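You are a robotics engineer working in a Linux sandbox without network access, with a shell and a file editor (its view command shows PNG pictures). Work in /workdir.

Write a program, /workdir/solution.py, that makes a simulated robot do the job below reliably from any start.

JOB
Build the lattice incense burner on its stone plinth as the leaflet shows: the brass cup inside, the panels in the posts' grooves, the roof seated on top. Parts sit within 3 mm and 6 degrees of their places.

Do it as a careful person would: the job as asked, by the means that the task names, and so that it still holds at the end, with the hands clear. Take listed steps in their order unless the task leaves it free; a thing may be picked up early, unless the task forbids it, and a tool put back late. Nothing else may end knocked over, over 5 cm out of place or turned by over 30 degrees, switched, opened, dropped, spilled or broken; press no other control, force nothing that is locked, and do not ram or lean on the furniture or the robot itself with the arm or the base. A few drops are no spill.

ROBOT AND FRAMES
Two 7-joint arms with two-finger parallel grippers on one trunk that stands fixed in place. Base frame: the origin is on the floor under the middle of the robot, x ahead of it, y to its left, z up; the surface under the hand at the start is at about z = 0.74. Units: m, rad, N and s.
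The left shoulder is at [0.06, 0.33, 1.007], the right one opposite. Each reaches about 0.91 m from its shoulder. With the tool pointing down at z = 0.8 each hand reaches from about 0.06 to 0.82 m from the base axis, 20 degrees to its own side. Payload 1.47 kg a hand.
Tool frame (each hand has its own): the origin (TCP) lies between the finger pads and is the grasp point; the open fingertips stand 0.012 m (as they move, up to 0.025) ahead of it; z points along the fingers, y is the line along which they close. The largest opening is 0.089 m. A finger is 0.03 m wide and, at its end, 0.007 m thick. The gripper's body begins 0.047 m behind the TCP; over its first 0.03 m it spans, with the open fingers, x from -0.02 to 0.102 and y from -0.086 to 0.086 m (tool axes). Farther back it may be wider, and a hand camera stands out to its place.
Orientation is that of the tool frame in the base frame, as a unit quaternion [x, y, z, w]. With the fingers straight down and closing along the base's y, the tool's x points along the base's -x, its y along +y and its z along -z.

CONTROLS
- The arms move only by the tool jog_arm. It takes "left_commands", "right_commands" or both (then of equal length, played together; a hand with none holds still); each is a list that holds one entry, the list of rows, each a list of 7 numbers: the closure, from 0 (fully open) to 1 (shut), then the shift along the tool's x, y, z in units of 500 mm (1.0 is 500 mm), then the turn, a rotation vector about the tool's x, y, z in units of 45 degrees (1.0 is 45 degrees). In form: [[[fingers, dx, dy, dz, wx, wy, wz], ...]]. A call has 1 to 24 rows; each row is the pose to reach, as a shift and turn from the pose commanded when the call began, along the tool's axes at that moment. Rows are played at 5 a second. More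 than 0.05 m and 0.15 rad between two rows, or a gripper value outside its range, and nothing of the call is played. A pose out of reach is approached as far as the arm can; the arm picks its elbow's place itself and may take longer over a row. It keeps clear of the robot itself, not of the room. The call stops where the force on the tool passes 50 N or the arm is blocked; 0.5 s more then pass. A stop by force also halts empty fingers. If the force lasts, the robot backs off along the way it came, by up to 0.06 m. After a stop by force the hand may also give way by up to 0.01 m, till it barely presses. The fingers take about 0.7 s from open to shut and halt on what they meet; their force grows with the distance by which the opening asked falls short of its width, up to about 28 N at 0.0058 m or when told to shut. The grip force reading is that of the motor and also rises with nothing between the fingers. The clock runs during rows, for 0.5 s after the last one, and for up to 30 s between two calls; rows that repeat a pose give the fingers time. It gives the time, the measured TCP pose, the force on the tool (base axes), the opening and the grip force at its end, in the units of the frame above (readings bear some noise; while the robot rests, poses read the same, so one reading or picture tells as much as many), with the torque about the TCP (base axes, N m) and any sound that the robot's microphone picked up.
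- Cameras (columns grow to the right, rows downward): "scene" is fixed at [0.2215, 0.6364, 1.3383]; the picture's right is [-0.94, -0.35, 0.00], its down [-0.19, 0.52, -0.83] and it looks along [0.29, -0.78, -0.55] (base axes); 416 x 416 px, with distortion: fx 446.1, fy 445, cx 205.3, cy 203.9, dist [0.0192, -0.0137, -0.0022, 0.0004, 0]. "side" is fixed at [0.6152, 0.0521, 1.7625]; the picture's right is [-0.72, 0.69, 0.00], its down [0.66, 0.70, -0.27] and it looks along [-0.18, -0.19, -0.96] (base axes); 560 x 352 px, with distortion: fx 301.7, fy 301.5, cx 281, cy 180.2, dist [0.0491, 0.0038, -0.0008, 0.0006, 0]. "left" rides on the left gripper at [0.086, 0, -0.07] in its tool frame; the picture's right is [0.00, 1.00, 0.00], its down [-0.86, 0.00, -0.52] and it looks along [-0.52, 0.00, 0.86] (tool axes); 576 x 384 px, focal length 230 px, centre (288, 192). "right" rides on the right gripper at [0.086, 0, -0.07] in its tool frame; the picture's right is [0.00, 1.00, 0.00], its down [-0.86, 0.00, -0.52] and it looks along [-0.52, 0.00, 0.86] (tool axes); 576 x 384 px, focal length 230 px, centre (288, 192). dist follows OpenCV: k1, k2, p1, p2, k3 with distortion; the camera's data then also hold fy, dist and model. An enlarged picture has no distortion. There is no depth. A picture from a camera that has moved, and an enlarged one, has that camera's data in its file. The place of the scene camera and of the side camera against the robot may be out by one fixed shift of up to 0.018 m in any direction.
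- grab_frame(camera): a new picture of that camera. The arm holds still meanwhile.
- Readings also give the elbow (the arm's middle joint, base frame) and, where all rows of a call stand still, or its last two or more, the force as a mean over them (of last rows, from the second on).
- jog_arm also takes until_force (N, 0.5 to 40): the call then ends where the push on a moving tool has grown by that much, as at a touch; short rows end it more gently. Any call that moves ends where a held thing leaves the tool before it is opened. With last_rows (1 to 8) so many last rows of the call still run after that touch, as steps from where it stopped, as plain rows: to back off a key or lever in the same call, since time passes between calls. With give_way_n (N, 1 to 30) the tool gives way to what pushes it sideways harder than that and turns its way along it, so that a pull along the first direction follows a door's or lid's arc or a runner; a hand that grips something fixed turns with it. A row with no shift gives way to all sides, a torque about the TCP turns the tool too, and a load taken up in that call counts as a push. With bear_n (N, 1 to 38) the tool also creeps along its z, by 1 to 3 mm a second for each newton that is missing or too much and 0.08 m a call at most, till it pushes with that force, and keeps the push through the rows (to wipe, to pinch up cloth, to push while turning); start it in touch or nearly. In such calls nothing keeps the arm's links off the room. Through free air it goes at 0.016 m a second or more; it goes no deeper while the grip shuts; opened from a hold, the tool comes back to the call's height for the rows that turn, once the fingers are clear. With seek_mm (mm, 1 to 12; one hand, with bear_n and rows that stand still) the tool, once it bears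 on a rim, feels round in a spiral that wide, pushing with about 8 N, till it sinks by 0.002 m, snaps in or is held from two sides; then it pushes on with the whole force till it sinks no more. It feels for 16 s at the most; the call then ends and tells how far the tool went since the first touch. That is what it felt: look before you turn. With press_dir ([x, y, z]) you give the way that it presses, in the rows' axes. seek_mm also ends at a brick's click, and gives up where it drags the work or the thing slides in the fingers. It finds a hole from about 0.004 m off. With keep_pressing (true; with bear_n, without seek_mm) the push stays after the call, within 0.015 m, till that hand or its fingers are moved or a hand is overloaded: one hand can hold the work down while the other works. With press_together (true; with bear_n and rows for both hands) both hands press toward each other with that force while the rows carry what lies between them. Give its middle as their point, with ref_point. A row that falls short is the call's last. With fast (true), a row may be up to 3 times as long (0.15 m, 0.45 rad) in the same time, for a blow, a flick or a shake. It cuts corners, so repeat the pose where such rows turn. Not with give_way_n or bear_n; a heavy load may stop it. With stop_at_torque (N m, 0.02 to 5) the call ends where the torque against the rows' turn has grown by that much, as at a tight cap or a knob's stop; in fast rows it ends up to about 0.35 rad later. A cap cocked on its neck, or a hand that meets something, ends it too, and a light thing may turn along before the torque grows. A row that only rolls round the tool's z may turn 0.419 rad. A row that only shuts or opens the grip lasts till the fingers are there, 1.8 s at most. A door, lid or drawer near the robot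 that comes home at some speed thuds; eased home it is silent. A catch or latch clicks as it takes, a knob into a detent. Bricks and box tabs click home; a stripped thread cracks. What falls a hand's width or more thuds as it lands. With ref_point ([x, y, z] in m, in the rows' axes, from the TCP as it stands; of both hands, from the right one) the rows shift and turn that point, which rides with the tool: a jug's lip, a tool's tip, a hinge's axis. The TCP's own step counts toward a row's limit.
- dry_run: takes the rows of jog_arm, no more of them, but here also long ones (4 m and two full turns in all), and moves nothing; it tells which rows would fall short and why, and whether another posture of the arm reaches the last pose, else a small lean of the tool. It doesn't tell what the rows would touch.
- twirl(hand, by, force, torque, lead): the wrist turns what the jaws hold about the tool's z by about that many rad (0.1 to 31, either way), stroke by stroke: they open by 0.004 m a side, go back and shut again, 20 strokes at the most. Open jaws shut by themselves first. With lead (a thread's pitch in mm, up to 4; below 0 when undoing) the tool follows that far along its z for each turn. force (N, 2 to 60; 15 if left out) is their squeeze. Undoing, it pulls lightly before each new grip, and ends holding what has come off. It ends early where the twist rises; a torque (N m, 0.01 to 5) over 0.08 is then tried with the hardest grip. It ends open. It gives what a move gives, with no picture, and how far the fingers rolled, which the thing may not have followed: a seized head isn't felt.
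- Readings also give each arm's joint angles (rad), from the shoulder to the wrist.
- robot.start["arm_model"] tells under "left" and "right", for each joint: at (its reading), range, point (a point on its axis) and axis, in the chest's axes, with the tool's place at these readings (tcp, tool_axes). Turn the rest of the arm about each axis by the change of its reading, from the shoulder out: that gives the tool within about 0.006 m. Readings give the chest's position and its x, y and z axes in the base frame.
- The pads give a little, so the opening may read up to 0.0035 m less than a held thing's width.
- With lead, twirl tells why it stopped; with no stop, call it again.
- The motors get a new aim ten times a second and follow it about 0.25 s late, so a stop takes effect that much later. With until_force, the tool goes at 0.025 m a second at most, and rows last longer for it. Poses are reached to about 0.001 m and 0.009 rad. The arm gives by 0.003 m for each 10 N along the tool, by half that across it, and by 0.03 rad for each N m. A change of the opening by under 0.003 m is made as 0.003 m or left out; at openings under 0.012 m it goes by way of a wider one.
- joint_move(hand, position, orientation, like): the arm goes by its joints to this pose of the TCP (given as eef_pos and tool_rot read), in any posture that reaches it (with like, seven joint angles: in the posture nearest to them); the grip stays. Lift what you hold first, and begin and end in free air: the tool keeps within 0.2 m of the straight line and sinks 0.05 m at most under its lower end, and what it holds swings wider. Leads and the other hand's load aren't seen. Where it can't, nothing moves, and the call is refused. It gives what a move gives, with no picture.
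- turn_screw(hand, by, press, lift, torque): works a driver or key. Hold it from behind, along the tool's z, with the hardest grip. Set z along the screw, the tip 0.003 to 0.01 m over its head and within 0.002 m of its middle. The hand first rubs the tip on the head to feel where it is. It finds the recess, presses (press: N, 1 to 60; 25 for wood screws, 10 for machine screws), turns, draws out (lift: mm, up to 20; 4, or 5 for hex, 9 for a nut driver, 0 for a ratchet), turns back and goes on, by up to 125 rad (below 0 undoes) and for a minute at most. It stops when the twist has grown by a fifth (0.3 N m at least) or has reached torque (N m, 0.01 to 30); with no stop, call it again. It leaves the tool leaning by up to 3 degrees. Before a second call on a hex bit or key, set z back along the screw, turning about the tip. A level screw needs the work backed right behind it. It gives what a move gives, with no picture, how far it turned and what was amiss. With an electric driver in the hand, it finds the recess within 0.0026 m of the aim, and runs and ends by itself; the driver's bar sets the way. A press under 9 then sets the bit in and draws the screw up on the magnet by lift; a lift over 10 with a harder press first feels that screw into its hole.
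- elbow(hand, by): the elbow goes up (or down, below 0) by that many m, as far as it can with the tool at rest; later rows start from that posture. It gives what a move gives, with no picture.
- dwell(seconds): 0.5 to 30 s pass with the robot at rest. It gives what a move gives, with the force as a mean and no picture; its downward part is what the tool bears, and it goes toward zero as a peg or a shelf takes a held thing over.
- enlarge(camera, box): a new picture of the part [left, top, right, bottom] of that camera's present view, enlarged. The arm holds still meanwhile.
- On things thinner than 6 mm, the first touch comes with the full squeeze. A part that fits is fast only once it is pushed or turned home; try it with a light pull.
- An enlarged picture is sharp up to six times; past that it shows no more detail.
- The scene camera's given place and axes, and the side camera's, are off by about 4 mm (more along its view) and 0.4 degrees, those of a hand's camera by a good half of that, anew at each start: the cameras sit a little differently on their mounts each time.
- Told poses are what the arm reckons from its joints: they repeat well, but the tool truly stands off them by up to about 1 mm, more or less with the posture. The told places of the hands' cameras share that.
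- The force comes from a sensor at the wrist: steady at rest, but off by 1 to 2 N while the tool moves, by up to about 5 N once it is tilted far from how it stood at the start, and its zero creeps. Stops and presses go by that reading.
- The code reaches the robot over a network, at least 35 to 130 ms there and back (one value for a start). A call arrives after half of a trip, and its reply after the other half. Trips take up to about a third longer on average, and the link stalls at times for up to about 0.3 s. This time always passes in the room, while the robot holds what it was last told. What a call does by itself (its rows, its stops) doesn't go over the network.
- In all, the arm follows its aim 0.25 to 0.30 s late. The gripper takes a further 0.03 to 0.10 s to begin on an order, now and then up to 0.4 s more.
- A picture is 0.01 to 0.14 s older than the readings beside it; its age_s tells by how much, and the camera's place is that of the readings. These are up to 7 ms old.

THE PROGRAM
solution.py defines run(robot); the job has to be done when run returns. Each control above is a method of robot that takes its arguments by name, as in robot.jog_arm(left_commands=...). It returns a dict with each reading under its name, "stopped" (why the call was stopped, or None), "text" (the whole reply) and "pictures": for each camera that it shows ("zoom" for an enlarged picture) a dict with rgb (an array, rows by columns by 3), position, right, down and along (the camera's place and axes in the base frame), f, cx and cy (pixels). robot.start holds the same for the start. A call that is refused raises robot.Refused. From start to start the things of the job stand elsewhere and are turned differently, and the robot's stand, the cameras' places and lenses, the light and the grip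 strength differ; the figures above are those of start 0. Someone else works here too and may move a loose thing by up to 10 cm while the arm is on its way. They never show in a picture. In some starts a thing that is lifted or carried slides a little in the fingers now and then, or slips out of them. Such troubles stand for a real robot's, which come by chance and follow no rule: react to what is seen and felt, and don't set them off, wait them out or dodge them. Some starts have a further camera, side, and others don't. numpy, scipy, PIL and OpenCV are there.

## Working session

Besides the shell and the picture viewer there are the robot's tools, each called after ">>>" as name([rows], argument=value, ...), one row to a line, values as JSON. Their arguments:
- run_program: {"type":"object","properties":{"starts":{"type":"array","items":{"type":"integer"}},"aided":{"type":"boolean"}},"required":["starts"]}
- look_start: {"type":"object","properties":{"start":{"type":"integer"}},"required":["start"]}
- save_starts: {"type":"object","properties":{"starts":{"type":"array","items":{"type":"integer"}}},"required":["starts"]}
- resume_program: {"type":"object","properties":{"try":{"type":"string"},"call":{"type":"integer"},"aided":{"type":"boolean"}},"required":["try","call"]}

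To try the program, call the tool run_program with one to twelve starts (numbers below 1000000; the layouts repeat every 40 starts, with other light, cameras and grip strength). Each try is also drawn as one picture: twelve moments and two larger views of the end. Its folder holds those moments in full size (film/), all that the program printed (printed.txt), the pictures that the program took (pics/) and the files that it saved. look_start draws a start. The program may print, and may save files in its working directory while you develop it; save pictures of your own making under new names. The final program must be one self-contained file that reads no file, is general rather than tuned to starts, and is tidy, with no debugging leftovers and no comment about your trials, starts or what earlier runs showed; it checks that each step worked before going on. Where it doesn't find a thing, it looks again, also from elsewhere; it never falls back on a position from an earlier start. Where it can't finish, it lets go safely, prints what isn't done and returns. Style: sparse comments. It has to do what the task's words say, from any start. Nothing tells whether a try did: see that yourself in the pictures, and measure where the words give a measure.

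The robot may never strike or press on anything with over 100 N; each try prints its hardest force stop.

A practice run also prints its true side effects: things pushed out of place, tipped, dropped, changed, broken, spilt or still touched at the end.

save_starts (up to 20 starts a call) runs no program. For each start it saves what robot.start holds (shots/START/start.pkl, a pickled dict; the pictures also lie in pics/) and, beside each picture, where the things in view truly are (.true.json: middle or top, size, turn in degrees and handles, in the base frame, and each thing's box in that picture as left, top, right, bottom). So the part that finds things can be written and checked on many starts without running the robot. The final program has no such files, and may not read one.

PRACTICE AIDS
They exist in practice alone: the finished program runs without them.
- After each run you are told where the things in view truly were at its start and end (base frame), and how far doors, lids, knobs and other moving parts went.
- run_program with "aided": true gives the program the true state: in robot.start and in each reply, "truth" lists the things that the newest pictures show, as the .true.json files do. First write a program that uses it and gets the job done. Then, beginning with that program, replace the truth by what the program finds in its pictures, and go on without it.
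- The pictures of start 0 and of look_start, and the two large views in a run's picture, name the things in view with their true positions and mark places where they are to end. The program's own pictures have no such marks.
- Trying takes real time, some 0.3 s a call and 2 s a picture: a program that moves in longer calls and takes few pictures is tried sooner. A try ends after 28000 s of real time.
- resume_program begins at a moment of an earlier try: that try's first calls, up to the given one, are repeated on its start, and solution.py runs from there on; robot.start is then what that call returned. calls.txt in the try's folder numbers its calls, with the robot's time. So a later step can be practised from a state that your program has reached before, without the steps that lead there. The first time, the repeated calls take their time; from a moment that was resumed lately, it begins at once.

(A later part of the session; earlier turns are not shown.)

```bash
                return
        for part in doubted:
            part.base = None

    # ---- what has fallen or been moved

    @cached_property
    def colours(self):
        views, (table, *things) = self.at_first
        patch = box(*np.transpose(self.scene.area) / MM, (-50, 0))
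        return Colours(views, [Thing(table.name, patch, table.T), *things])

    def follow(self, views, base):
        """Finds the plinth or a holder anew, if it no longer stands where it did."""
        shape, solids = self.scene.loaded(base), self.scene.solids(base, *self.scene.members(base))
        _, stayed = fit(views, shape, base.T, (MM, MM, 0, 0, 0, 0.01), solids)
        turned = upright((0, 0, 0), yaw_of(base.T) - PI / 4)
        T, moved = find_standing(views, shape.at(turned), PI / 2, base.T[:3, 3], 0.28)
        if moved > max(0.3, stayed + 0.1):
            self.scene.shift(base, T @ turned)

    def spots(self, views, part):
        """Where the part's colour has turned up since the first look, likeliest first."""
        axes = [np.arange(low - 0.15, high + 0.15, 6 * MM) for low, high in zip(*self.scene.area)]
        grid = np.stack(np.meshgrid(*axes, np.arange(TABLE + 3 * MM, TABLE + 0.16, 6 * MM)), -1)
        now, then = (self.colours.clue(*seen, part.name)(grid.reshape(len(grid), -1, 3)).reshape(grid.shape[:3])
                     for seen in ((views, [self.scene.table, *self.scene.known(part)]), self.at_first))
        heat = ndimage.gaussian_filter(np.maximum(now - ndimage.maximum_filter(np.maximum(then, 0), 3), 0), 1.5)
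        for _ in range(3):
            spot = grid.reshape(-1, 3)[heat.argmax()]
            heat[norm(grid - spot, axis=3) < 0.07] = 0
            yield spot

    def way_up(self, views, part, T):
        """Of the poses with the same outline as T, the one in which the grain is as it was."""
        def odds(T):
            unturned = T[:3, 2] @ part.T[:3, 2]
            if part.grain is None:
                return unturned
            solids = self.scene.solids(part) + part.shape.at(T)
            return likeness(grain(views, part.kind.margins, T, solids), part.grain) + 0.1 * unturned

        return max((S for flip in part.kind.flips for S in spins(T @ flip, part.kind.turns)), key=odds)

    def examine(self, part, spot):
        """Looks closely at the spot. Returns whether the part is there."""
        views = self.ring([spot], 0.04 + norm(np.ptp(part.shape.points, axis=0)) / 2)
        if len(views) < 2:
            return False
        clue = self.colours.clue(views, [self.scene.table, *self.scene.known(part)], part.name, -0.3)
        T, match, filled = find_pose(views, part.shape, clue, spot, self.scene.solids(part), part.T)
        if match < 0.45 or filled < max(-0.05, 0.65 - match):
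            return False
        if part.kind is cup and upturned(views, T, self.scene.solids(part)):
            T = T @ pose(2 * cup.middle, (PI, 0, 0))
        part.settle(self.way_up(views, part, T) if part.kind in (post, panel) else T)
        return True

    def confirm(self, part):
        if not self.examine(part, part.middle()):
            raise Trouble(f'the {part.name} is not where it was left')

    def seek(self, part, shift):
        """Looks over the whole table, from places shifted by so much, for a part that fell or was moved."""
        for arm in self.motion.arms:
            self.motion.park(arm)
        views = self.overview([(arm, pose(shift) @ T) for arm, T in self.stations])
        for base in (self.scene.plinth, *self.scene.holders):
            self.follow(views, base)
        part.base = None
        if not any(self.examine(part, spot) for spot in [*self.spots(views, part), part.middle()]):
            raise Trouble(f'the {part.name} was not found again')
        self.measure_plinth(self.motion.nearest(self.scene.plinth.T[:3, 3]))
EOF
cat > src/7_plan.py <<'EOF'


# ---------------------------------------------------------------- planning

class Planner:
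    """Chooses the hand, the grip and the goal for a part."""

    SHARES = (0.1, 0.2, 0.35, 0.5, 0.65, 0.8, 1)

    def __init__(self, scene, motion):
        self.scene, self.motion = scene, motion

    def plans(self, part, grips, goals, depth):
        """Ways to bring the part to one of the goals that leave the hand room, easiest first, with their costs."""
        room, around, others = self.scene.room, self.scene.obstacles(), self.scene.obstacles(part)
        queue, rooms = [], {}
        for grip, arm in itertools.product(grips, self.motion.arms):
            repeats = sum(np.abs(part.T @ grip.T - T).max() < 0.02 for T in part.past_grips)
            taking = grip.cost + repeats + arm.strain(part.T @ grip.T, part.kind.lift)
            for goal in goals if taking < np.inf else ():
                cost = taking + arm.strain(raised(goal @ grip.T, grip.short), depth - grip.short + 0.006)
                if cost < np.inf:
                    queue.append((cost, len(queue), False, Plan(arm, grip, goal)))
        heapq.heapify(queue)
        while queue:
            cost, number, checked, plan = heapq.heappop(queue)
            _, grip, goal = plan
            if checked:
                yield cost, plan
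                continue
            if id(grip) not in rooms:
                rooms[id(grip)] = min(room(part.T @ grip.T @ pose(-back * UP), grip.gape, around)
                                      for back in (0, 0.03, 0.06))
            here = rooms[id(grip)]
            there = room(raised(goal @ grip.T, grip.short), grip.gape, others) if here > 1.5 * MM else 0
            if there > MM + grip.short / 8:
                cramped = 50 * max(0, 0.01 - here) + 20 * max(0, 0.01 - there)
                heapq.heappush(queue, (cost + cramped, number, True, plan))

    def seatings(self, part, seat):
        return self.plans(part, part.kind.grips, spins(self.scene.plinth.T @ seat, part.kind.turns), part.kind.depth)

    def asides(self, part, seat, rests):
        """Plans to set the part on a free place in one of these rests, from where it can be taken further."""
        kind, verdicts = part.kind, {}
        for cost, plan in self.plans(part, kind.spare, self.scene.free_places(part, rests), 0.02):
            if id(plan.goal) not in verdicts:
                if len(verdicts) > 60:
                    return
                there = Thing(part.name, part.shape, plan.goal, kind)
                better = [T @ rest for T in spins(pose(there.middle() * [1, 1, 0]), 12) for rest in kind.rests[0]]
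                onward = self.plans(there, kind.spare, [] if rests is kind.rests[0] else better, 0.02)
                verdicts[id(plan.goal)] = any(self.seatings(there, seat)) or any(onward)
            if verdicts[id(plan.goal)]:
                yield cost, plan

    def pushes(self, part):
        """Plans to push the part into the open with the shut fingertips."""
        others = self.scene.solids(part)

        def promise(shape, shift):
            gaps = [shape.at(pose(share * shift + 3 * MM * UP) @ part.T).gap(others, 0.05) for share in self.SHARES]
            end = part.middle() + shift
            outside = norm(end[:2] - np.clip(end[:2], *self.scene.area))
            remote = 0.3 * norm(end - self.motion.nearest(end).shoulder) + outside
            been = sum(norm(end - place) < 0.04 for place in part.past_places)
            return gaps[-1] - remote - 0.05 * been if min(gaps) > 0.5 * MM else -np.inf

        # Where no way is clear, one that is nearly so will do: the part turns as it slides.
        for shape in (part.shape, Shape(frames=part.shape.frames, halves=0.7 * part.shape.halves)):
            shifts = np.array([length * T[:3, 0] for length in (0.05, 0.09, 0.15) for T in spins(pose(), 24)])
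            promises = np.array([promise(shape, shift) for shift in shifts])
            for shift in shifts[np.argsort(-promises)[:np.isfinite(promises).sum()]]:
                pokes = list(self.pokes(part, shift / norm(shift), others))
                for cost, plan in itertools.islice(self.plans(part, pokes, [pose(shift) @ part.T], 0), 6):
                    start = part.T @ plan.grip.T
                    if all(self.scene.room(pose(share * shift) @ start, 0, others) > 2 * MM for share in self.SHARES):
                        yield cost, plan

    @staticmethod
    def pokes(part, way, others):
        """Places for the shut fingertips just behind the part, as grips."""
        spans, body = 0.35 * np.diag(np.ptp(part.shape.hull(), axis=0)), part.placed()
        for contact in apply(part.T, part.kind.middle + np.r_[0 * spans[:1], spans, -spans]) - MM * UP:
            behind = contact - np.outer(np.arange(0, 0.13, 0.002), way)
            clear = np.min([body.distances(behind + z * UP) for z in (0, 0.01, 0.02, 0.03)], axis=0) > 0.006
            tips, lever = behind[clear][:11:5], abs(np.cross(contact - part.middle(), way)[2])
            for tip in tips[others.distances(tips) > 0.008]:
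                for heading, tilt in itertools.product(np.arange(12) * PI / 6, (0.1, 0.5, 0.9)):
                    T = inv(part.T) @ pointing(tip, heading, tilt) @ pose((0.0155, 0, -fingertip(0)))
                    yield Grip(T, 0, 0, 10 * norm(tip - contact) + 20 * lever, 0)

    def choose(self, parts):
        """The next of these like parts and its seat, such that all can be reached; a part once tried comes first."""
        kind, plinth = parts[0].kind, self.scene.plinth
        seats = [seat for seat in kind.seats if not any(part.seat is seat for part in self.scene.members(plinth))]
        for part, seat in itertools.product(parts, seats):
            if norm(part.middle() - apply(plinth.T @ seat, kind.middle)) < 0.015:
                return part, seat
        costs = [[next(self.seatings(part, seat), [9])[0] for part in parts] for seat in seats]
        orders = itertools.permutations(range(len(seats)), len(parts))
        order = min(orders, key=lambda order: sum(costs[s][p] ** 2 for p, s in enumerate(order)))
        part, s = max(zip(parts, order), key=lambda pair: (pair[0].tries, -pair[1]))
        return part, seats[s]

    def first_feasible(self, part, plans, depth):
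        """The first of the plans that the arm's joints allow."""
        for _, plan in itertools.islice(plans, 40):
            arm, grip, goal = plan
            source, target = part.T @ grip.T, raised(goal @ grip.T, grip.short)
            over_source, over_target = (arm.within_reach(raised(T, 1.0 - T[2, 3])) for T in (source, target))
            route = [over_source, source, over_source, over_target, raised(target, depth - grip.short + 0.006), target]
            self.motion.make_room(arm, target)
            self.motion.make_room(arm, source)
            if self.motion.able(arm, route):
                return plan
        return None
EOF
cat > src/8_job.py <<'EOF'


# ---------------------------------------------------------------- the job

class Builder:
    """Brings the parts to their seats, in the leaflet's order."""

    def __init__(self, robot):
        self.scene = Scene()
        self.motion = Motion(robot, self.scene)
        self.eyes, self.planner = Eyes(self.scene, self.motion), Planner(self.scene, self.motion)

    def take(self, part, plan):
        """Picks the part up. Returns False if it proves to face another way than was planned for."""
        arm, grip, planned = plan.arm, plan.grip, part.T
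        self.motion.travel(arm, arm.within_reach(part.T @ grip.T @ pose(-0.06 * UP)), grip.gape)
        self.eyes.locate([arm.look(part.placed().points)], part, 4 if part.kind is post else 1)
        if norm(turn_of(inv(planned) @ part.T)) > 0.5:
            return False
        part.past_grips.append(part.T @ grip.T)
        ready = arm.within_reach(part.T @ grip.T @ pose(-0.055 * UP))
        arm.move(ready)
        if arm.move(part.T @ grip.T, 0.01, touch=6):
            arm.move(ready, 0.02)
            raise Trouble(f'the fingers did not get round the {part.name}')
        self.eyes.locate([arm.look(part.placed().points)], part)
        arm.move(part.T @ grip.T)
        arm.grip(0)
        load = Load(arm, part, grip)
        if not load.snug():
            arm.grip(grip.gape)
            raise Trouble(f'the {part.name} was not gripped')
        self.scene.load, part.base = load, None
        arm.move(raised(arm.aim, part.kind.lift), 0.01)
        return True

    def put(self, seat):
        """Lowers the held part into the seat by touch; where it catches, it is lifted and aimed anew."""
        load = self.scene.load
        arm, kind, short = load.arm, load.part.kind, load.grip.short

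        def tool(height, nudge=(0, 0)):
            return raised(self.scene.mouth(kind, seat) @ pose((*nudge, 0)), height) @ inv(load.T)

        def height():
            return (load.pose() - self.scene.mouth(kind, seat))[2, 3]

        def lower(to, step, force):
            if height() > to:
                arm.move(raised(arm.aim, to - height()), step, force)

        self.motion.travel(arm, arm.within_reach(tool(kind.depth + 0.028)))
        self.eyes.sight()
        for nudge in np.array([(0, 0), (0, 0), (1, 0), (-1, 0), (0, 1), (0, -1), (0, 0)]) * MM:
            arm.move(tool(kind.depth + 0.006), 0.01)
            self.eyes.sight()
            arm.move(tool(kind.depth + 0.003, nudge), 0.01)
            lower(max(kind.depth - 0.008, -0.003), 0.001, kind.touch)
            if height() < kind.depth - 0.003:
                lower(short + 0.005, 0.003, 8)
                lower(short - 0.003, 0.001, 7)
                if height() > short + 1.5 * MM:
                    lower(short - 0.002, 0.001, 14)
            self.eyes.sight()
            if height() < short + 2 * MM:
                return
            arm.move(raised(arm.aim, kind.depth + 0.006 - height()), 0.01)
        raise Trouble(f'the {kind.name} did not go in')

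    def release(self, away=UP):
        load, self.scene.load = self.scene.load, None
        load.part.T = load.pose()
        load.arm.grip(load.grip.gape)
        load.arm.move(load.arm.within_reach(pose(0.055 * away) @ load.arm.aim), 0.02)

    def set_down(self):
        """Lowers the held part until it meets something, and lets go."""
        arm, height = self.scene.load.arm, self.scene.load.placed().hull()[:, 2].min() - TABLE
        arm.move(raised(arm.aim, -height - 0.006), 0.002, touch=4)
        self.release(-arm.aim[:3, 2])

    def install(self, part, seat):
        """Seats the part. Like the next two, it returns False if there is no way to."""
        plan = self.planner.first_feasible(part, self.planner.seatings(part, seat), part.kind.depth)
        if plan and self.take(part, plan):
            self.put(inv(self.scene.plinth.T) @ plan.goal)
            self.release()
            part.seat, part.base = seat, self.scene.plinth
            self.eyes.inspect(plan.arm, part, plan.grip.short + 8 * MM)
        return bool(plan)

    def move_aside(self, part, seat):
        """Sets the part on a free place, from where it can be gripped better."""
        for rests in part.kind.rests:
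            plan = self.planner.first_feasible(part, self.planner.asides(part, seat, rests), 0.02)
            if plan and self.take(part, plan):
                above = raised(plan.goal, 0.026) @ inv(self.scene.load.T)
                self.motion.travel(plan.arm, plan.arm.within_reach(above))
                self.set_down()
                self.eyes.confirm(part)
            if plan:
                return True
        return False

    def push(self, part):
        plan = self.planner.first_feasible(part, self.planner.pushes(part), 0)
        if plan:
            arm, start = plan.arm, part.T @ plan.grip.T
            part.past_grips.append(start)
            part.past_places.append(part.middle())
            self.motion.travel(arm, arm.within_reach(start @ pose(-0.05 * UP)), 0)
            if not arm.move(start, 0.01, touch=5) or norm((arm.tool - start)[:3, 3]) < 3 * MM:
                arm.move(pose((plan.goal - part.T)[:3, 3]) @ arm.aim, 0.01, touch=8)
                part.T = arm.tool @ inv(plan.grip.T)
            arm.move(arm.within_reach(arm.aim @ pose(-0.05 * UP)), 0.02)
            self.eyes.confirm(part)
        return bool(plan)

    def holding(self):
        """Whether a part is still there once the fingers have had time to close on nothing."""
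        if self.scene.load:
            arm = self.scene.load.arm
            arm.play([arm.aim] * 4)
            if arm.opening < MM:
                self.scene.load = None
        return bool(self.scene.load)

    def let_go(self):
        """Empties the hand after trouble: what it still holds goes on a free place, else on what is below."""
        scene, load = self.scene, self.scene.load
        if self.holding():
            tools = [T @ inv(load.T) for rests in load.part.kind.rests for T in scene.free_places(load.part, rests)]
            for T in sorted(tools, key=load.arm.strain)[:40]:
                above = raised(T, 0.04)
                if load.arm.strain(T, 0.04) < np.inf and scene.room(above, load.grip.gape, scene.obstacles()) > 0.02:
                    with suppress(Trouble):
                        self.motion.travel(load.arm, above)
                    break
        if self.holding():
            self.set_down()

    def recover(self, part):
        for shift in ((0, 0, 0), (-0.08, 0.05, 0), (0.05, -0.05, 0)):
            try:
                self.let_go()
                self.eyes.seek(part, shift)
                return
            except Trouble as trouble:
                last = trouble
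        raise last

    def build(self):
        self.eyes.survey()
        for arm in self.motion.arms[::-1]:
            self.eyes.measure_plinth(arm)
        for holder in self.scene.holders:
            self.eyes.study(holder)
        stuck = []
        while loose := self.scene.loose():
            kind = min((part.kind for part in loose), key=KINDS.index)
            ready = [part for part in loose if part.kind is kind and part not in stuck and part.tries < 20]
            if not ready:
                raise Trouble(f'a {kind.name} could not be {"gripped where it lies" if stuck else "seated"}')
            part, seat = self.planner.choose(ready)
            part.tries += 1
            try:
                tried = self.install(part, seat) or self.move_aside(part, seat) or self.push(part)
                stuck = [] if tried else [*stuck, part]
            except Trouble:
                self.recover(part)


def run(robot):
    builder = Builder(robot)
    try:
        builder.build()
    except Trouble as trouble:
        missing = ', '.join(part.name for part in builder.scene.loose()) or 'all parts'
        print(f'Not finished: {trouble}. Not in place: {missing}.')
    for arm in builder.motion.arms:
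        try:
            builder.motion.park(arm)
        except Trouble as trouble:
            print(f'The {arm.side} hand could not be parked: {trouble}.')
EOF
python - <<'EOF'
exec(open('/workdir/dev/sub.py').read())
sub(v,'''def colour(views, points):''','''def find_standing(views, shape, period, centre, radius, test=lambda T: True):
    """The pose of a thing that stands on the table and repeats after that turn, and how well it matches."""
    fits, turning = [], period > 0.1
    for T in filter(test, sweep(views, shape, period, centre, radius)):
        T = search(views, shape, T, (3 * MM, 3 * MM, 0, 0, 0, 0.03 * turning))
        fits.append(fit(views, shape, T, (3 * MM, 3 * MM, 0, 0, 0, 0.05 * turning)))
    return max(fits, key=lambda found: found[1], default=(None, 0.0))


def colour(views, points):''')
EOF
awk 'length>120{print FILENAME":"FNR": "$0}' src/*.py; python -m pyflakes --version; python -m pycodestyle --version; python -m flake8 --version; python -m ruff --version
```

```text
src/1_geometry.py:22: CUBE = np.array([np.roll((s, a, b), k) for k in range(3) for a in (-1, 1) for b in (-1, 1) for s in np.linspace(-1, 1, 9)])
src/1_geometry.py:142:     return Shape(np.c_[radius * np.cos(a), radius * np.sin(a), np.full(count, z)] * MM, np.c_[-np.sin(a), np.cos(a), 0 * a])
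src/1_geometry.py:206:     links = ((15.5, w, w + 6.5, tip - 41, tip), (9, w, w + 13, tip - 45, tip - 6), (15, min(w + 2, 14), w + 20, -50, tip - 36),
src/1_geometry.py:212: HOUSING = (box((-39, 39), (-55, 55), (-205, -85)) + box((-56, -30), (-17, 17), (-119, -80)) + box((28, 85), (-8, 8), (-128, -84))
src/2_vision.py:79:         parts.append((view, points[::stride], tangents[::stride], scale, np.dstack([field.real, field.imag]), len(points)))
src/2_vision.py:128:             uv, normal, weight = view.edges(apply(now, points), tangents @ now[:3, :3].T, max(1.5, round(reach / pixel)))
src/2_vision.py:191:     seen = [sample(view.image, view.project(points[view.sees(points)])[None])[0] for view in views if view.sees(points).any()]
src/2_vision.py:217:         tone = (np.log(sample(view.image, uv.reshape(1, -1, 2))[0] + 8) @ [0.6, -0.5, -0.5]).reshape(margins.shape[:3]).mean(1)
src/2_vision.py:241:         self.palettes = {name: ndimage.gaussian_filter(count / (count.sum() + 1), 1.8) for name, count in counts.items()}
src/2_vision.py:297:     inside = apply(shape.frames, random.uniform(-1, 1, (60 // len(shape.frames), 3)) * shape.halves[:, None]).reshape(-1, 3)
src/2_vision.py:315:         anyhow = pose(spot + random.normal(0, 0.02, (4000, 3)), Rotation.random(4000, attempt).as_rotvec()) @ pose(-middle)
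src/3_arm.py:62:         return 0.04 * twist ** 2 + 4 * max(0, stretch - 0.6, 0.36 - stretch) + (stretch + abs(tilt - 0.1) + tilt ** 2 + slope ** 2) / 2
src/3_arm.py:86:         poses = [upright((0, 0, 0), first + s * (last - first)) @ pose(turn=s * lean) @ a for s in np.arange(1, count + 1) / count]
src/3_arm.py:111:             self.read(self.call('joint_move', hand=self.side, position=self.rest[:3, 3].tolist(), orientation=turn.tolist(), like=self.POSTURE))
src/3_arm.py:158:             picture = self.call('enlarge', camera=self.side, box=[*corner.tolist(), *(corner + size).tolist()])['pictures']['zoom']
src/3_arm.py:186:                 return [((pixels(view, points, x) - uv) * normal).sum(1) + x[6] * side for view, points, uv, normal, side, _ in found]
src/4_parts.py:66:     grips(2, 5, 16, [(s * t, -s * 18, z) for s in (-1, 1) for t in np.arange(0.5, 1.6, 0.15) for z in (44, 52, 60, 68)], 3)
python3.13: No module named pyflakes
python3.13: No module named pycodestyle
python3.13: No module named flake8
python3.13: No module named ruff
```

```bash
cd /workdir; ls; wc -l src/*.py; cat dev/build.sh; cat dev/dbg.py; cat dev/sub.py
```

```text
dev
pics
runs
shots
solution.py
src
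src_v1
src_v2
src_v3
start0
tools_list.py
  213 src/1_geometry.py
  323 src/2_vision.py
  192 src/3_arm.py
  198 src/4_parts.py
   78 src/5_motion.py
  260 src/6_eyes.py
  117 src/7_plan.py
  184 src/8_job.py
 1565 total
#!/bin/sh
# build.sh final | build.sh ['DROPS = {...}; SALT = 1; STOP_AFTER = "post"']
cd /workdir
if [ "$1" = final ]; then cat src/*.py > solution.py; else cat src/*.py dev/dbg.py > solution.py; echo "$1" >> solution.py; fi
python -c "import ast;ast.parse(open('solution.py').read())"


# ================= development only
import sys as _sys, time as _time, pickle as _pickle, traceback as _tb
DROPS = {}      # kind name -> how many of them to drop
SALT = 0
STOP_AFTER = None
FLIP = False
FAKE = {}      # index of a base -> after how many seated parts its belief is shifted
np.set_printoptions(precision=2, suppress=True, linewidth=200)
_LOG = open('log.txt', 'w'); _N = dict(call=0, pic=0, fit=0, depth=0)
def log(*a): print('%4d' % _N['call'], ' ' * _N['depth'] + ' '.join(str(x) for x in a), file=_LOG); _LOG.flush()
def _p(T): return '(%.1f %.1f %.1f|%.1f %.1f)' % (*(T[:3, 3] * 1e3), np.degrees(yaw_of(T)), np.degrees(lean_of(T)))
_names = {id(v): k for k, v in dict(POST=POST, PANEL=PANEL, CUP=CUP, ROOF=ROOF, PLINTH=PLINTH).items()}
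_fit = fit
def fit(views, shape, T, sigmas, solids=Shape(), frame=None):
    R, q = _fit(views, shape, T, sigmas, solids, frame)
    who = _sys._getframe(1).f_code.co_name
    if who in ('<genexpr>', '<listcomp>'): who = _sys._getframe(2).f_code.co_name
    if who not in ('best_of', 'fitted'):
        F = T if frame is None else frame; d = inv(F) @ R @ inv(T) @ F
        log('fit', who, _names.get(id(shape), '?'), 'pic', [v.n for v in views], 'q %.2f' % q, _p(R), 'd', np.r_[d[:3, 3], turn_of(d)] * 1e3)
        _mark(views, shape, R, solids)
    return R, q
def _mark(views, shape, R, solids):
    for v, P, _t in visible(views, shape, R, solids): v.marks.append(v.project(apply(R, P)))
_vinit = View.__init__; _views = []; _cases = []
def _init(self, picture, mount, opening, side):
    _vinit(self, picture, mount, opening, side); self.n = _N['pic']; _N['pic'] += 1; self.marks = []
    _views.append(dict(n=self.n, jpg=cv2.imencode('.jpg', picture['rgb'][:, :, ::-1], [1, 97])[1], pic={k: v for k, v in picture.items() if k != 'rgb'}, mount=mount, opening=opening, side=side, marks=self.marks, call=_N['call']))
View.__init__ = _init
def _trace(cls, name, show=lambda *a: ''):
    f = getattr(cls, name)
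    def g(self, *a, **k):
        log('>', name, show(self, *a)); _N['depth'] += 1
        try: return f(self, *a, **k)
        except Trouble as e: log('! TROUBLE', e); raise
        finally: _N['depth'] -= 1
    setattr(cls, name, g)
_put = Builder.put
def _dropping_put(self, arm, goal):
    name = self.part.name
    if DROPS.get(name, 0) > 0 and self.part.tries == 1 and _N['rng'].random() < (1 if name in ('cup', 'roof') else DROPS[name] / (4 - sum(p.kind is self.part.kind for p in self.members(self.plinth)))):
        DROPS[name] -= 1; f = _N['rng'].uniform(0.1, 1.0); a = arm.aim[:2, 3]; b = (self.plinth.T @ goal @ inv(self.held))[:2, 3]
        play = arm.play
        def dropping(poses, **o):
            past = [k for k, T in enumerate(poses) if (T[:2, 3] - a) @ (b - a) / norm(b - a) ** 2 >= f]
            if not past: return play(poses, **o)
            del arm.play
            poses = (poses + poses[-1:] * 3)[:past[0] + 3]
            if len(poses) > 24: play(poses[:-24]); poses = poses[-24:]
            c = arm.commands(poses)
            for row in c[arm.side + '_commands'][0][-3:]: row[0] = max(0, 1 - (self.grip.width + .008) / OPEN)
            r = arm.call('jog_arm', **c); arm.read(r); arm.aim = arm.tool
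            log('INJECTED DROP', name, '%.2f' % f, _p(arm.tool @ self.held)); raise Trouble('injected')
        arm.play = dropping
    try: return _put(self, arm, goal)
    finally: arm.__dict__.pop('play', None)
Builder.put = _dropping_put
for _n in ('sight', 'survey', 'seek', 'study', 'measure_plinth', 'inspect', 'release', 'let_go', 'set_down', 'move_aside', 'park', 'examine', 'install'):
    if hasattr(Builder, _n): _trace(Builder, _n, lambda s, *a: ' '.join(str(np.round(x.joints, 1)) for x in s.arms))
def _tilt(T): return np.arctan2(T[2, 0], -T[2, 2])
_trace(Builder, 'take', lambda s, part, p: '%s %s %s tilt %.2f slope %.2f twist %.2f stretch %.3f cost %.1f -> %s tilt %.2f' % (p.arm.side, part.name, _p(part.T), _tilt(part.T @ p.grip.T), (part.T @ p.grip.T)[2, 1], p.arm.twist(part.T @ p.grip.T), p.arm.stretch(part.T @ p.grip.T), p.grip.cost, _p(p.goal), _tilt(p.goal @ p.grip.T)))
_trace(Builder, 'put', lambda s, arm, goal, *a: '%s twist %.2f stretch %.3f' % (_p(s.plinth.T @ goal), arm.twist(s.plinth.T @ goal @ inv(s.held)), arm.stretch(raised(s.plinth.T @ goal @ inv(s.held), s.part.kind.depth))))
_ff = Builder.first_feasible
def _f(self, part, plans, depth):
    t0 = _time.process_time(); p = _ff(self, part, plans, depth)
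    if p and p.grip.width == 0: log('> drag push', p.arm.side, (p.goal - part.T)[:3, 3] * 1e3, 'from', _p(part.T @ p.grip.T), 'cost %.2f %.0fs' % (p.grip.cost, _time.process_time() - t0))
    return p
Builder.first_feasible = _f
_best = Builder.best_of
def _b(self, views, shape, *a, **k):
    T, q = _best(self, views, shape, *a, **k); log('best_of', _names.get(id(shape), '?'), 'q %.2f' % q, None if T is None else _p(T), [v.n for v in views]); return T, q
Builder.best_of = _b
def _truth(name, mid):
    c = [t for t in _N.get('truth', []) if name in t['name']]
    if not c: return ''
    t = min(c, key=lambda t: norm(t['centre'] - mid))
    return 'truth minus believed %s yaw %.0f tilt %d' % ((t['centre'] - mid) * 1e3, t['yaw'], t['tilt'])
_spots = Builder.spots; _exam = Builder.examine
def _e(self, part, spot):
    _cases.append(dict(name=part.name, views=_N.get('over', list(range(6))), things=[(t.name, t.T) for t in self.known(part)], first=[(t.name, t.T) for t in self.at_first[1]], area=self.area, guess=part.T, spots=[], call=_N['call']))
    return _exam(self, part, spot)
Builder.examine = _e
def _s(self, views, part):
    _N['over'] = [v.n for v in views]
    for s in _spots(self, views, part):
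        log('SPOT', s * 1e3, _truth(part.name, s)); yield s
Builder.spots = _s
_fp = find_pose
def find_pose(views, shape, clue, spot, solids, *guesses):
    t0 = _time.process_time(); r = _fp(views, shape, clue, spot, solids, *guesses); _mark(views, shape, r[0], solids)
    _cases[-1]['spots'].append(dict(spot=spot, views=[v.n for v in views], found=r, truth=_N.get('truth')))
    log('POSE', _cases[-1]['name'], [v.n for v in views], _p(r[0]), 'q %.2f filled %.2f' % r[1:], _truth(_cases[-1]['name'], apply(r[0], shape.middle())), '%.0fs' % (_time.process_time() - t0)); return r
find_pose.__name__ = 'fitted'
_play = Arm.play
def _pl(self, poses, **o):
    r = _play(self, poses, **o)
    e = inv(poses[-1]) @ self.tool
    if r or o or norm(e[:3, 3]) > .002 or norm(turn_of(e)) > .02:
        log('move', self.side, o, 'to', _p(poses[-1]), 'err', (self.tool[:3, 3] - poses[-1][:3, 3]) * 1e3, '%.0f mrad' % (norm(turn_of(e)) * 1e3), 'open %.1f' % (self.opening * 1e3), np.round(self.joints, 1) if norm(e[:3, 3]) > .01 and not o else '', (r or '')[:110].replace('the force on the tool changed by as much as was asked', 'TOUCH').split('; the comm')[0])
    return r
Arm.play = _pl
class _Robot:
    def __init__(s, r): s.r, s.start, s.Refused = r, r.start, r.Refused
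    def __getattr__(s, n):
        def f(**k):
            _N['call'] += 1; rep = getattr(s.r, n)(**k)
            if n == 'dry_run':
                if 'short' in rep['text']: log('DRY', rep['text'][:200].replace('\n', ' '))
                return rep
            if n == 'joint_move': log('JOINT_MOVE', k['hand'], np.array(rep[k['hand'] + '_joint angles']))
            for l in rep['text'].split('\n'):
                if l and not l.startswith(('left', 'right', 'chest', 'time', 'truth', 'stopped')) and n == 'jog_arm': log('TEXT', l[:200])
            if rep.get('truth'):
                _N['truth'] = rep['truth']
                if _B and _B[0].held is not None and n == 'enlarge' and k['camera'] == _B[0].arm.side and _sys._getframe(3).f_code.co_name == 'sight':
                    b = _B[0]; T = b.arm.tool @ b.held; s_ = _truth(b.part.name, apply(T, b.part.kind.middle))
                    if s_ != _N.get('tag'): log('TRUTH', b.part.name, s_, _p(T))
                    _N['tag'] = s_
            return rep
        return f
_cal = Arm.calibrate
def _ca(self):
    old = self.mount; _cal(self); d = inv(old) @ self.mount; log('CALIB', self.side, '%.2f' % self.misfit, np.r_[d[:3, 3], turn_of(d)] * 1e3)
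Arm.calibrate = _ca
_loc = Builder.locate
def _l(self, arm, part, *a, **k):
    try: _loc(self, arm, part, *a, **k)
    finally: log('LOCATE', part.name, _truth(part.name, part.middle()), _p(part.T))
Builder.locate = _l
_study = Builder.study; _ring = Builder.ring; _wu = Builder.way_up; _refs = {}
def _r(self, *a):
    _N['ring'] = _ring(self, *a); return _N['ring']
Builder.ring = _r
def _st(self, holder):
    _study(self, holder)
    for p in self.members(holder): _refs[id(p)] = dict(views=[v.n for v in _N['ring']], T=p.T, things=[(t.name, t.T) for t in self.known(p)], index=self.parts.index(p))
Builder.study = _st
def _w(self, views, part, T):
    R = _wu(self, views, part, T); _cases[-1]['ref'] = _refs.get(id(part)); _cases[-1]['up'] = R
    if part.grain is not None:
        log('WAY', part.name, np.array([likeness(grain(views, part.kind.margins, S, self.world(part) + part.shape.at(S)), part.grain) for f in part.kind.flips for S in spins(R @ f, part.kind.turns)]), _p(R), _truth(part.name, apply(R, part.kind.middle)))
    return R
Builder.way_up = _w
_chk = Builder.check_seat
def _c(self, views, part, rise):
    r = _chk(self, views, part, rise); log('SEAT', part.name, r, 'fault %.2f' % self.fault(part), _truth(part.name, part.middle())); return r
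Builder.check_seat = _c
_choose = Builder.choose
def _ch(self, parts):
    if STOP_AFTER and KINDS.index(parts[0].kind) > [k.name for k in KINDS].index(STOP_AFTER): raise Trouble('dev stop')
    if FLIP and parts[0].kind is cup and not _N.get('flipped'):
        _N['flipped'] = True; part = parts[0]; T0 = part.T; rests = cup.rests
        cup.rests = [[grounded(CUP, pose(turn=(PI, 0, 0)) @ pose(-cup.middle))], rests[1]]
        self.seatings = lambda p, s: iter([1] if p.T[2, 2] < -0.9 else [])
        for _ in range(6):
            if part.T[2, 2] < -0.9: break
            try: self.move_aside(part, CUP_SEAT)
            except Trouble: self.recover(part)
        log('INJECTED FLIP', _p(part.T)); cup.rests = rests; del self.seatings
        part.T = T0; part.tried = []
    n = len(self.members(self.plinth))
    for k, when in list(FAKE.items()):
        if n >= when:
            del FAKE[k]; base = self.things[k]; a = _N['rng'].uniform(0, 7); r = _N['rng'].uniform(.02, .1)
            self.shift(base, pose((r * np.cos(a), r * np.sin(a), 0)) @ base.T @ upright((0, 0, 0), _N['rng'].uniform(-.4, .4)))
            log('INJECTED MOVE', base.name, '%.0f mm' % (r * 1e3), _p(base.T))
    return _choose(self, parts)
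Builder.choose = _ch
_run = run; _binit = Builder.__init__; _B = []
def _bi(self, robot): _binit(self, robot); _B.append(self)
Builder.__init__ = _bi
def print(*a, _print=print, **k):
    if 'file' in k: _print(*a, **k)
    else: log('PRINT', *a)
def run(robot):
    t0 = _time.process_time(); _N['rng'] = np.random.default_rng(SALT + int(robot.start['pictures']['scene']['rgb'][::7, ::7].sum()))
    try: _run(_Robot(robot))
    except Exception: log(_tb.format_exc())
    for p in _B[0].parts: log('end', p.name, _p(p.T), p.base is _B[0].plinth and 'fault %.2f' % _B[0].fault(p), 'tries', p.tries)
    log('cpu %.0f' % (_time.process_time() - t0))
    _pickle.dump(_views, open('views.pkl', 'wb')); _pickle.dump(_cases, open('cases.pkl', 'wb'))
def sub(f,a,b,n=1):
    s=open(f).read(); assert s.count(a)==n,(f,a,s.count(a)); open(f,'w').write(s.replace(a,b))
g,v,a,t,d=['/workdir/'+x for x in ('src/1_geometry.py','src/2_vision.py','src/3_arm.py','src/4_task.py','dev/dbg.py')]
```

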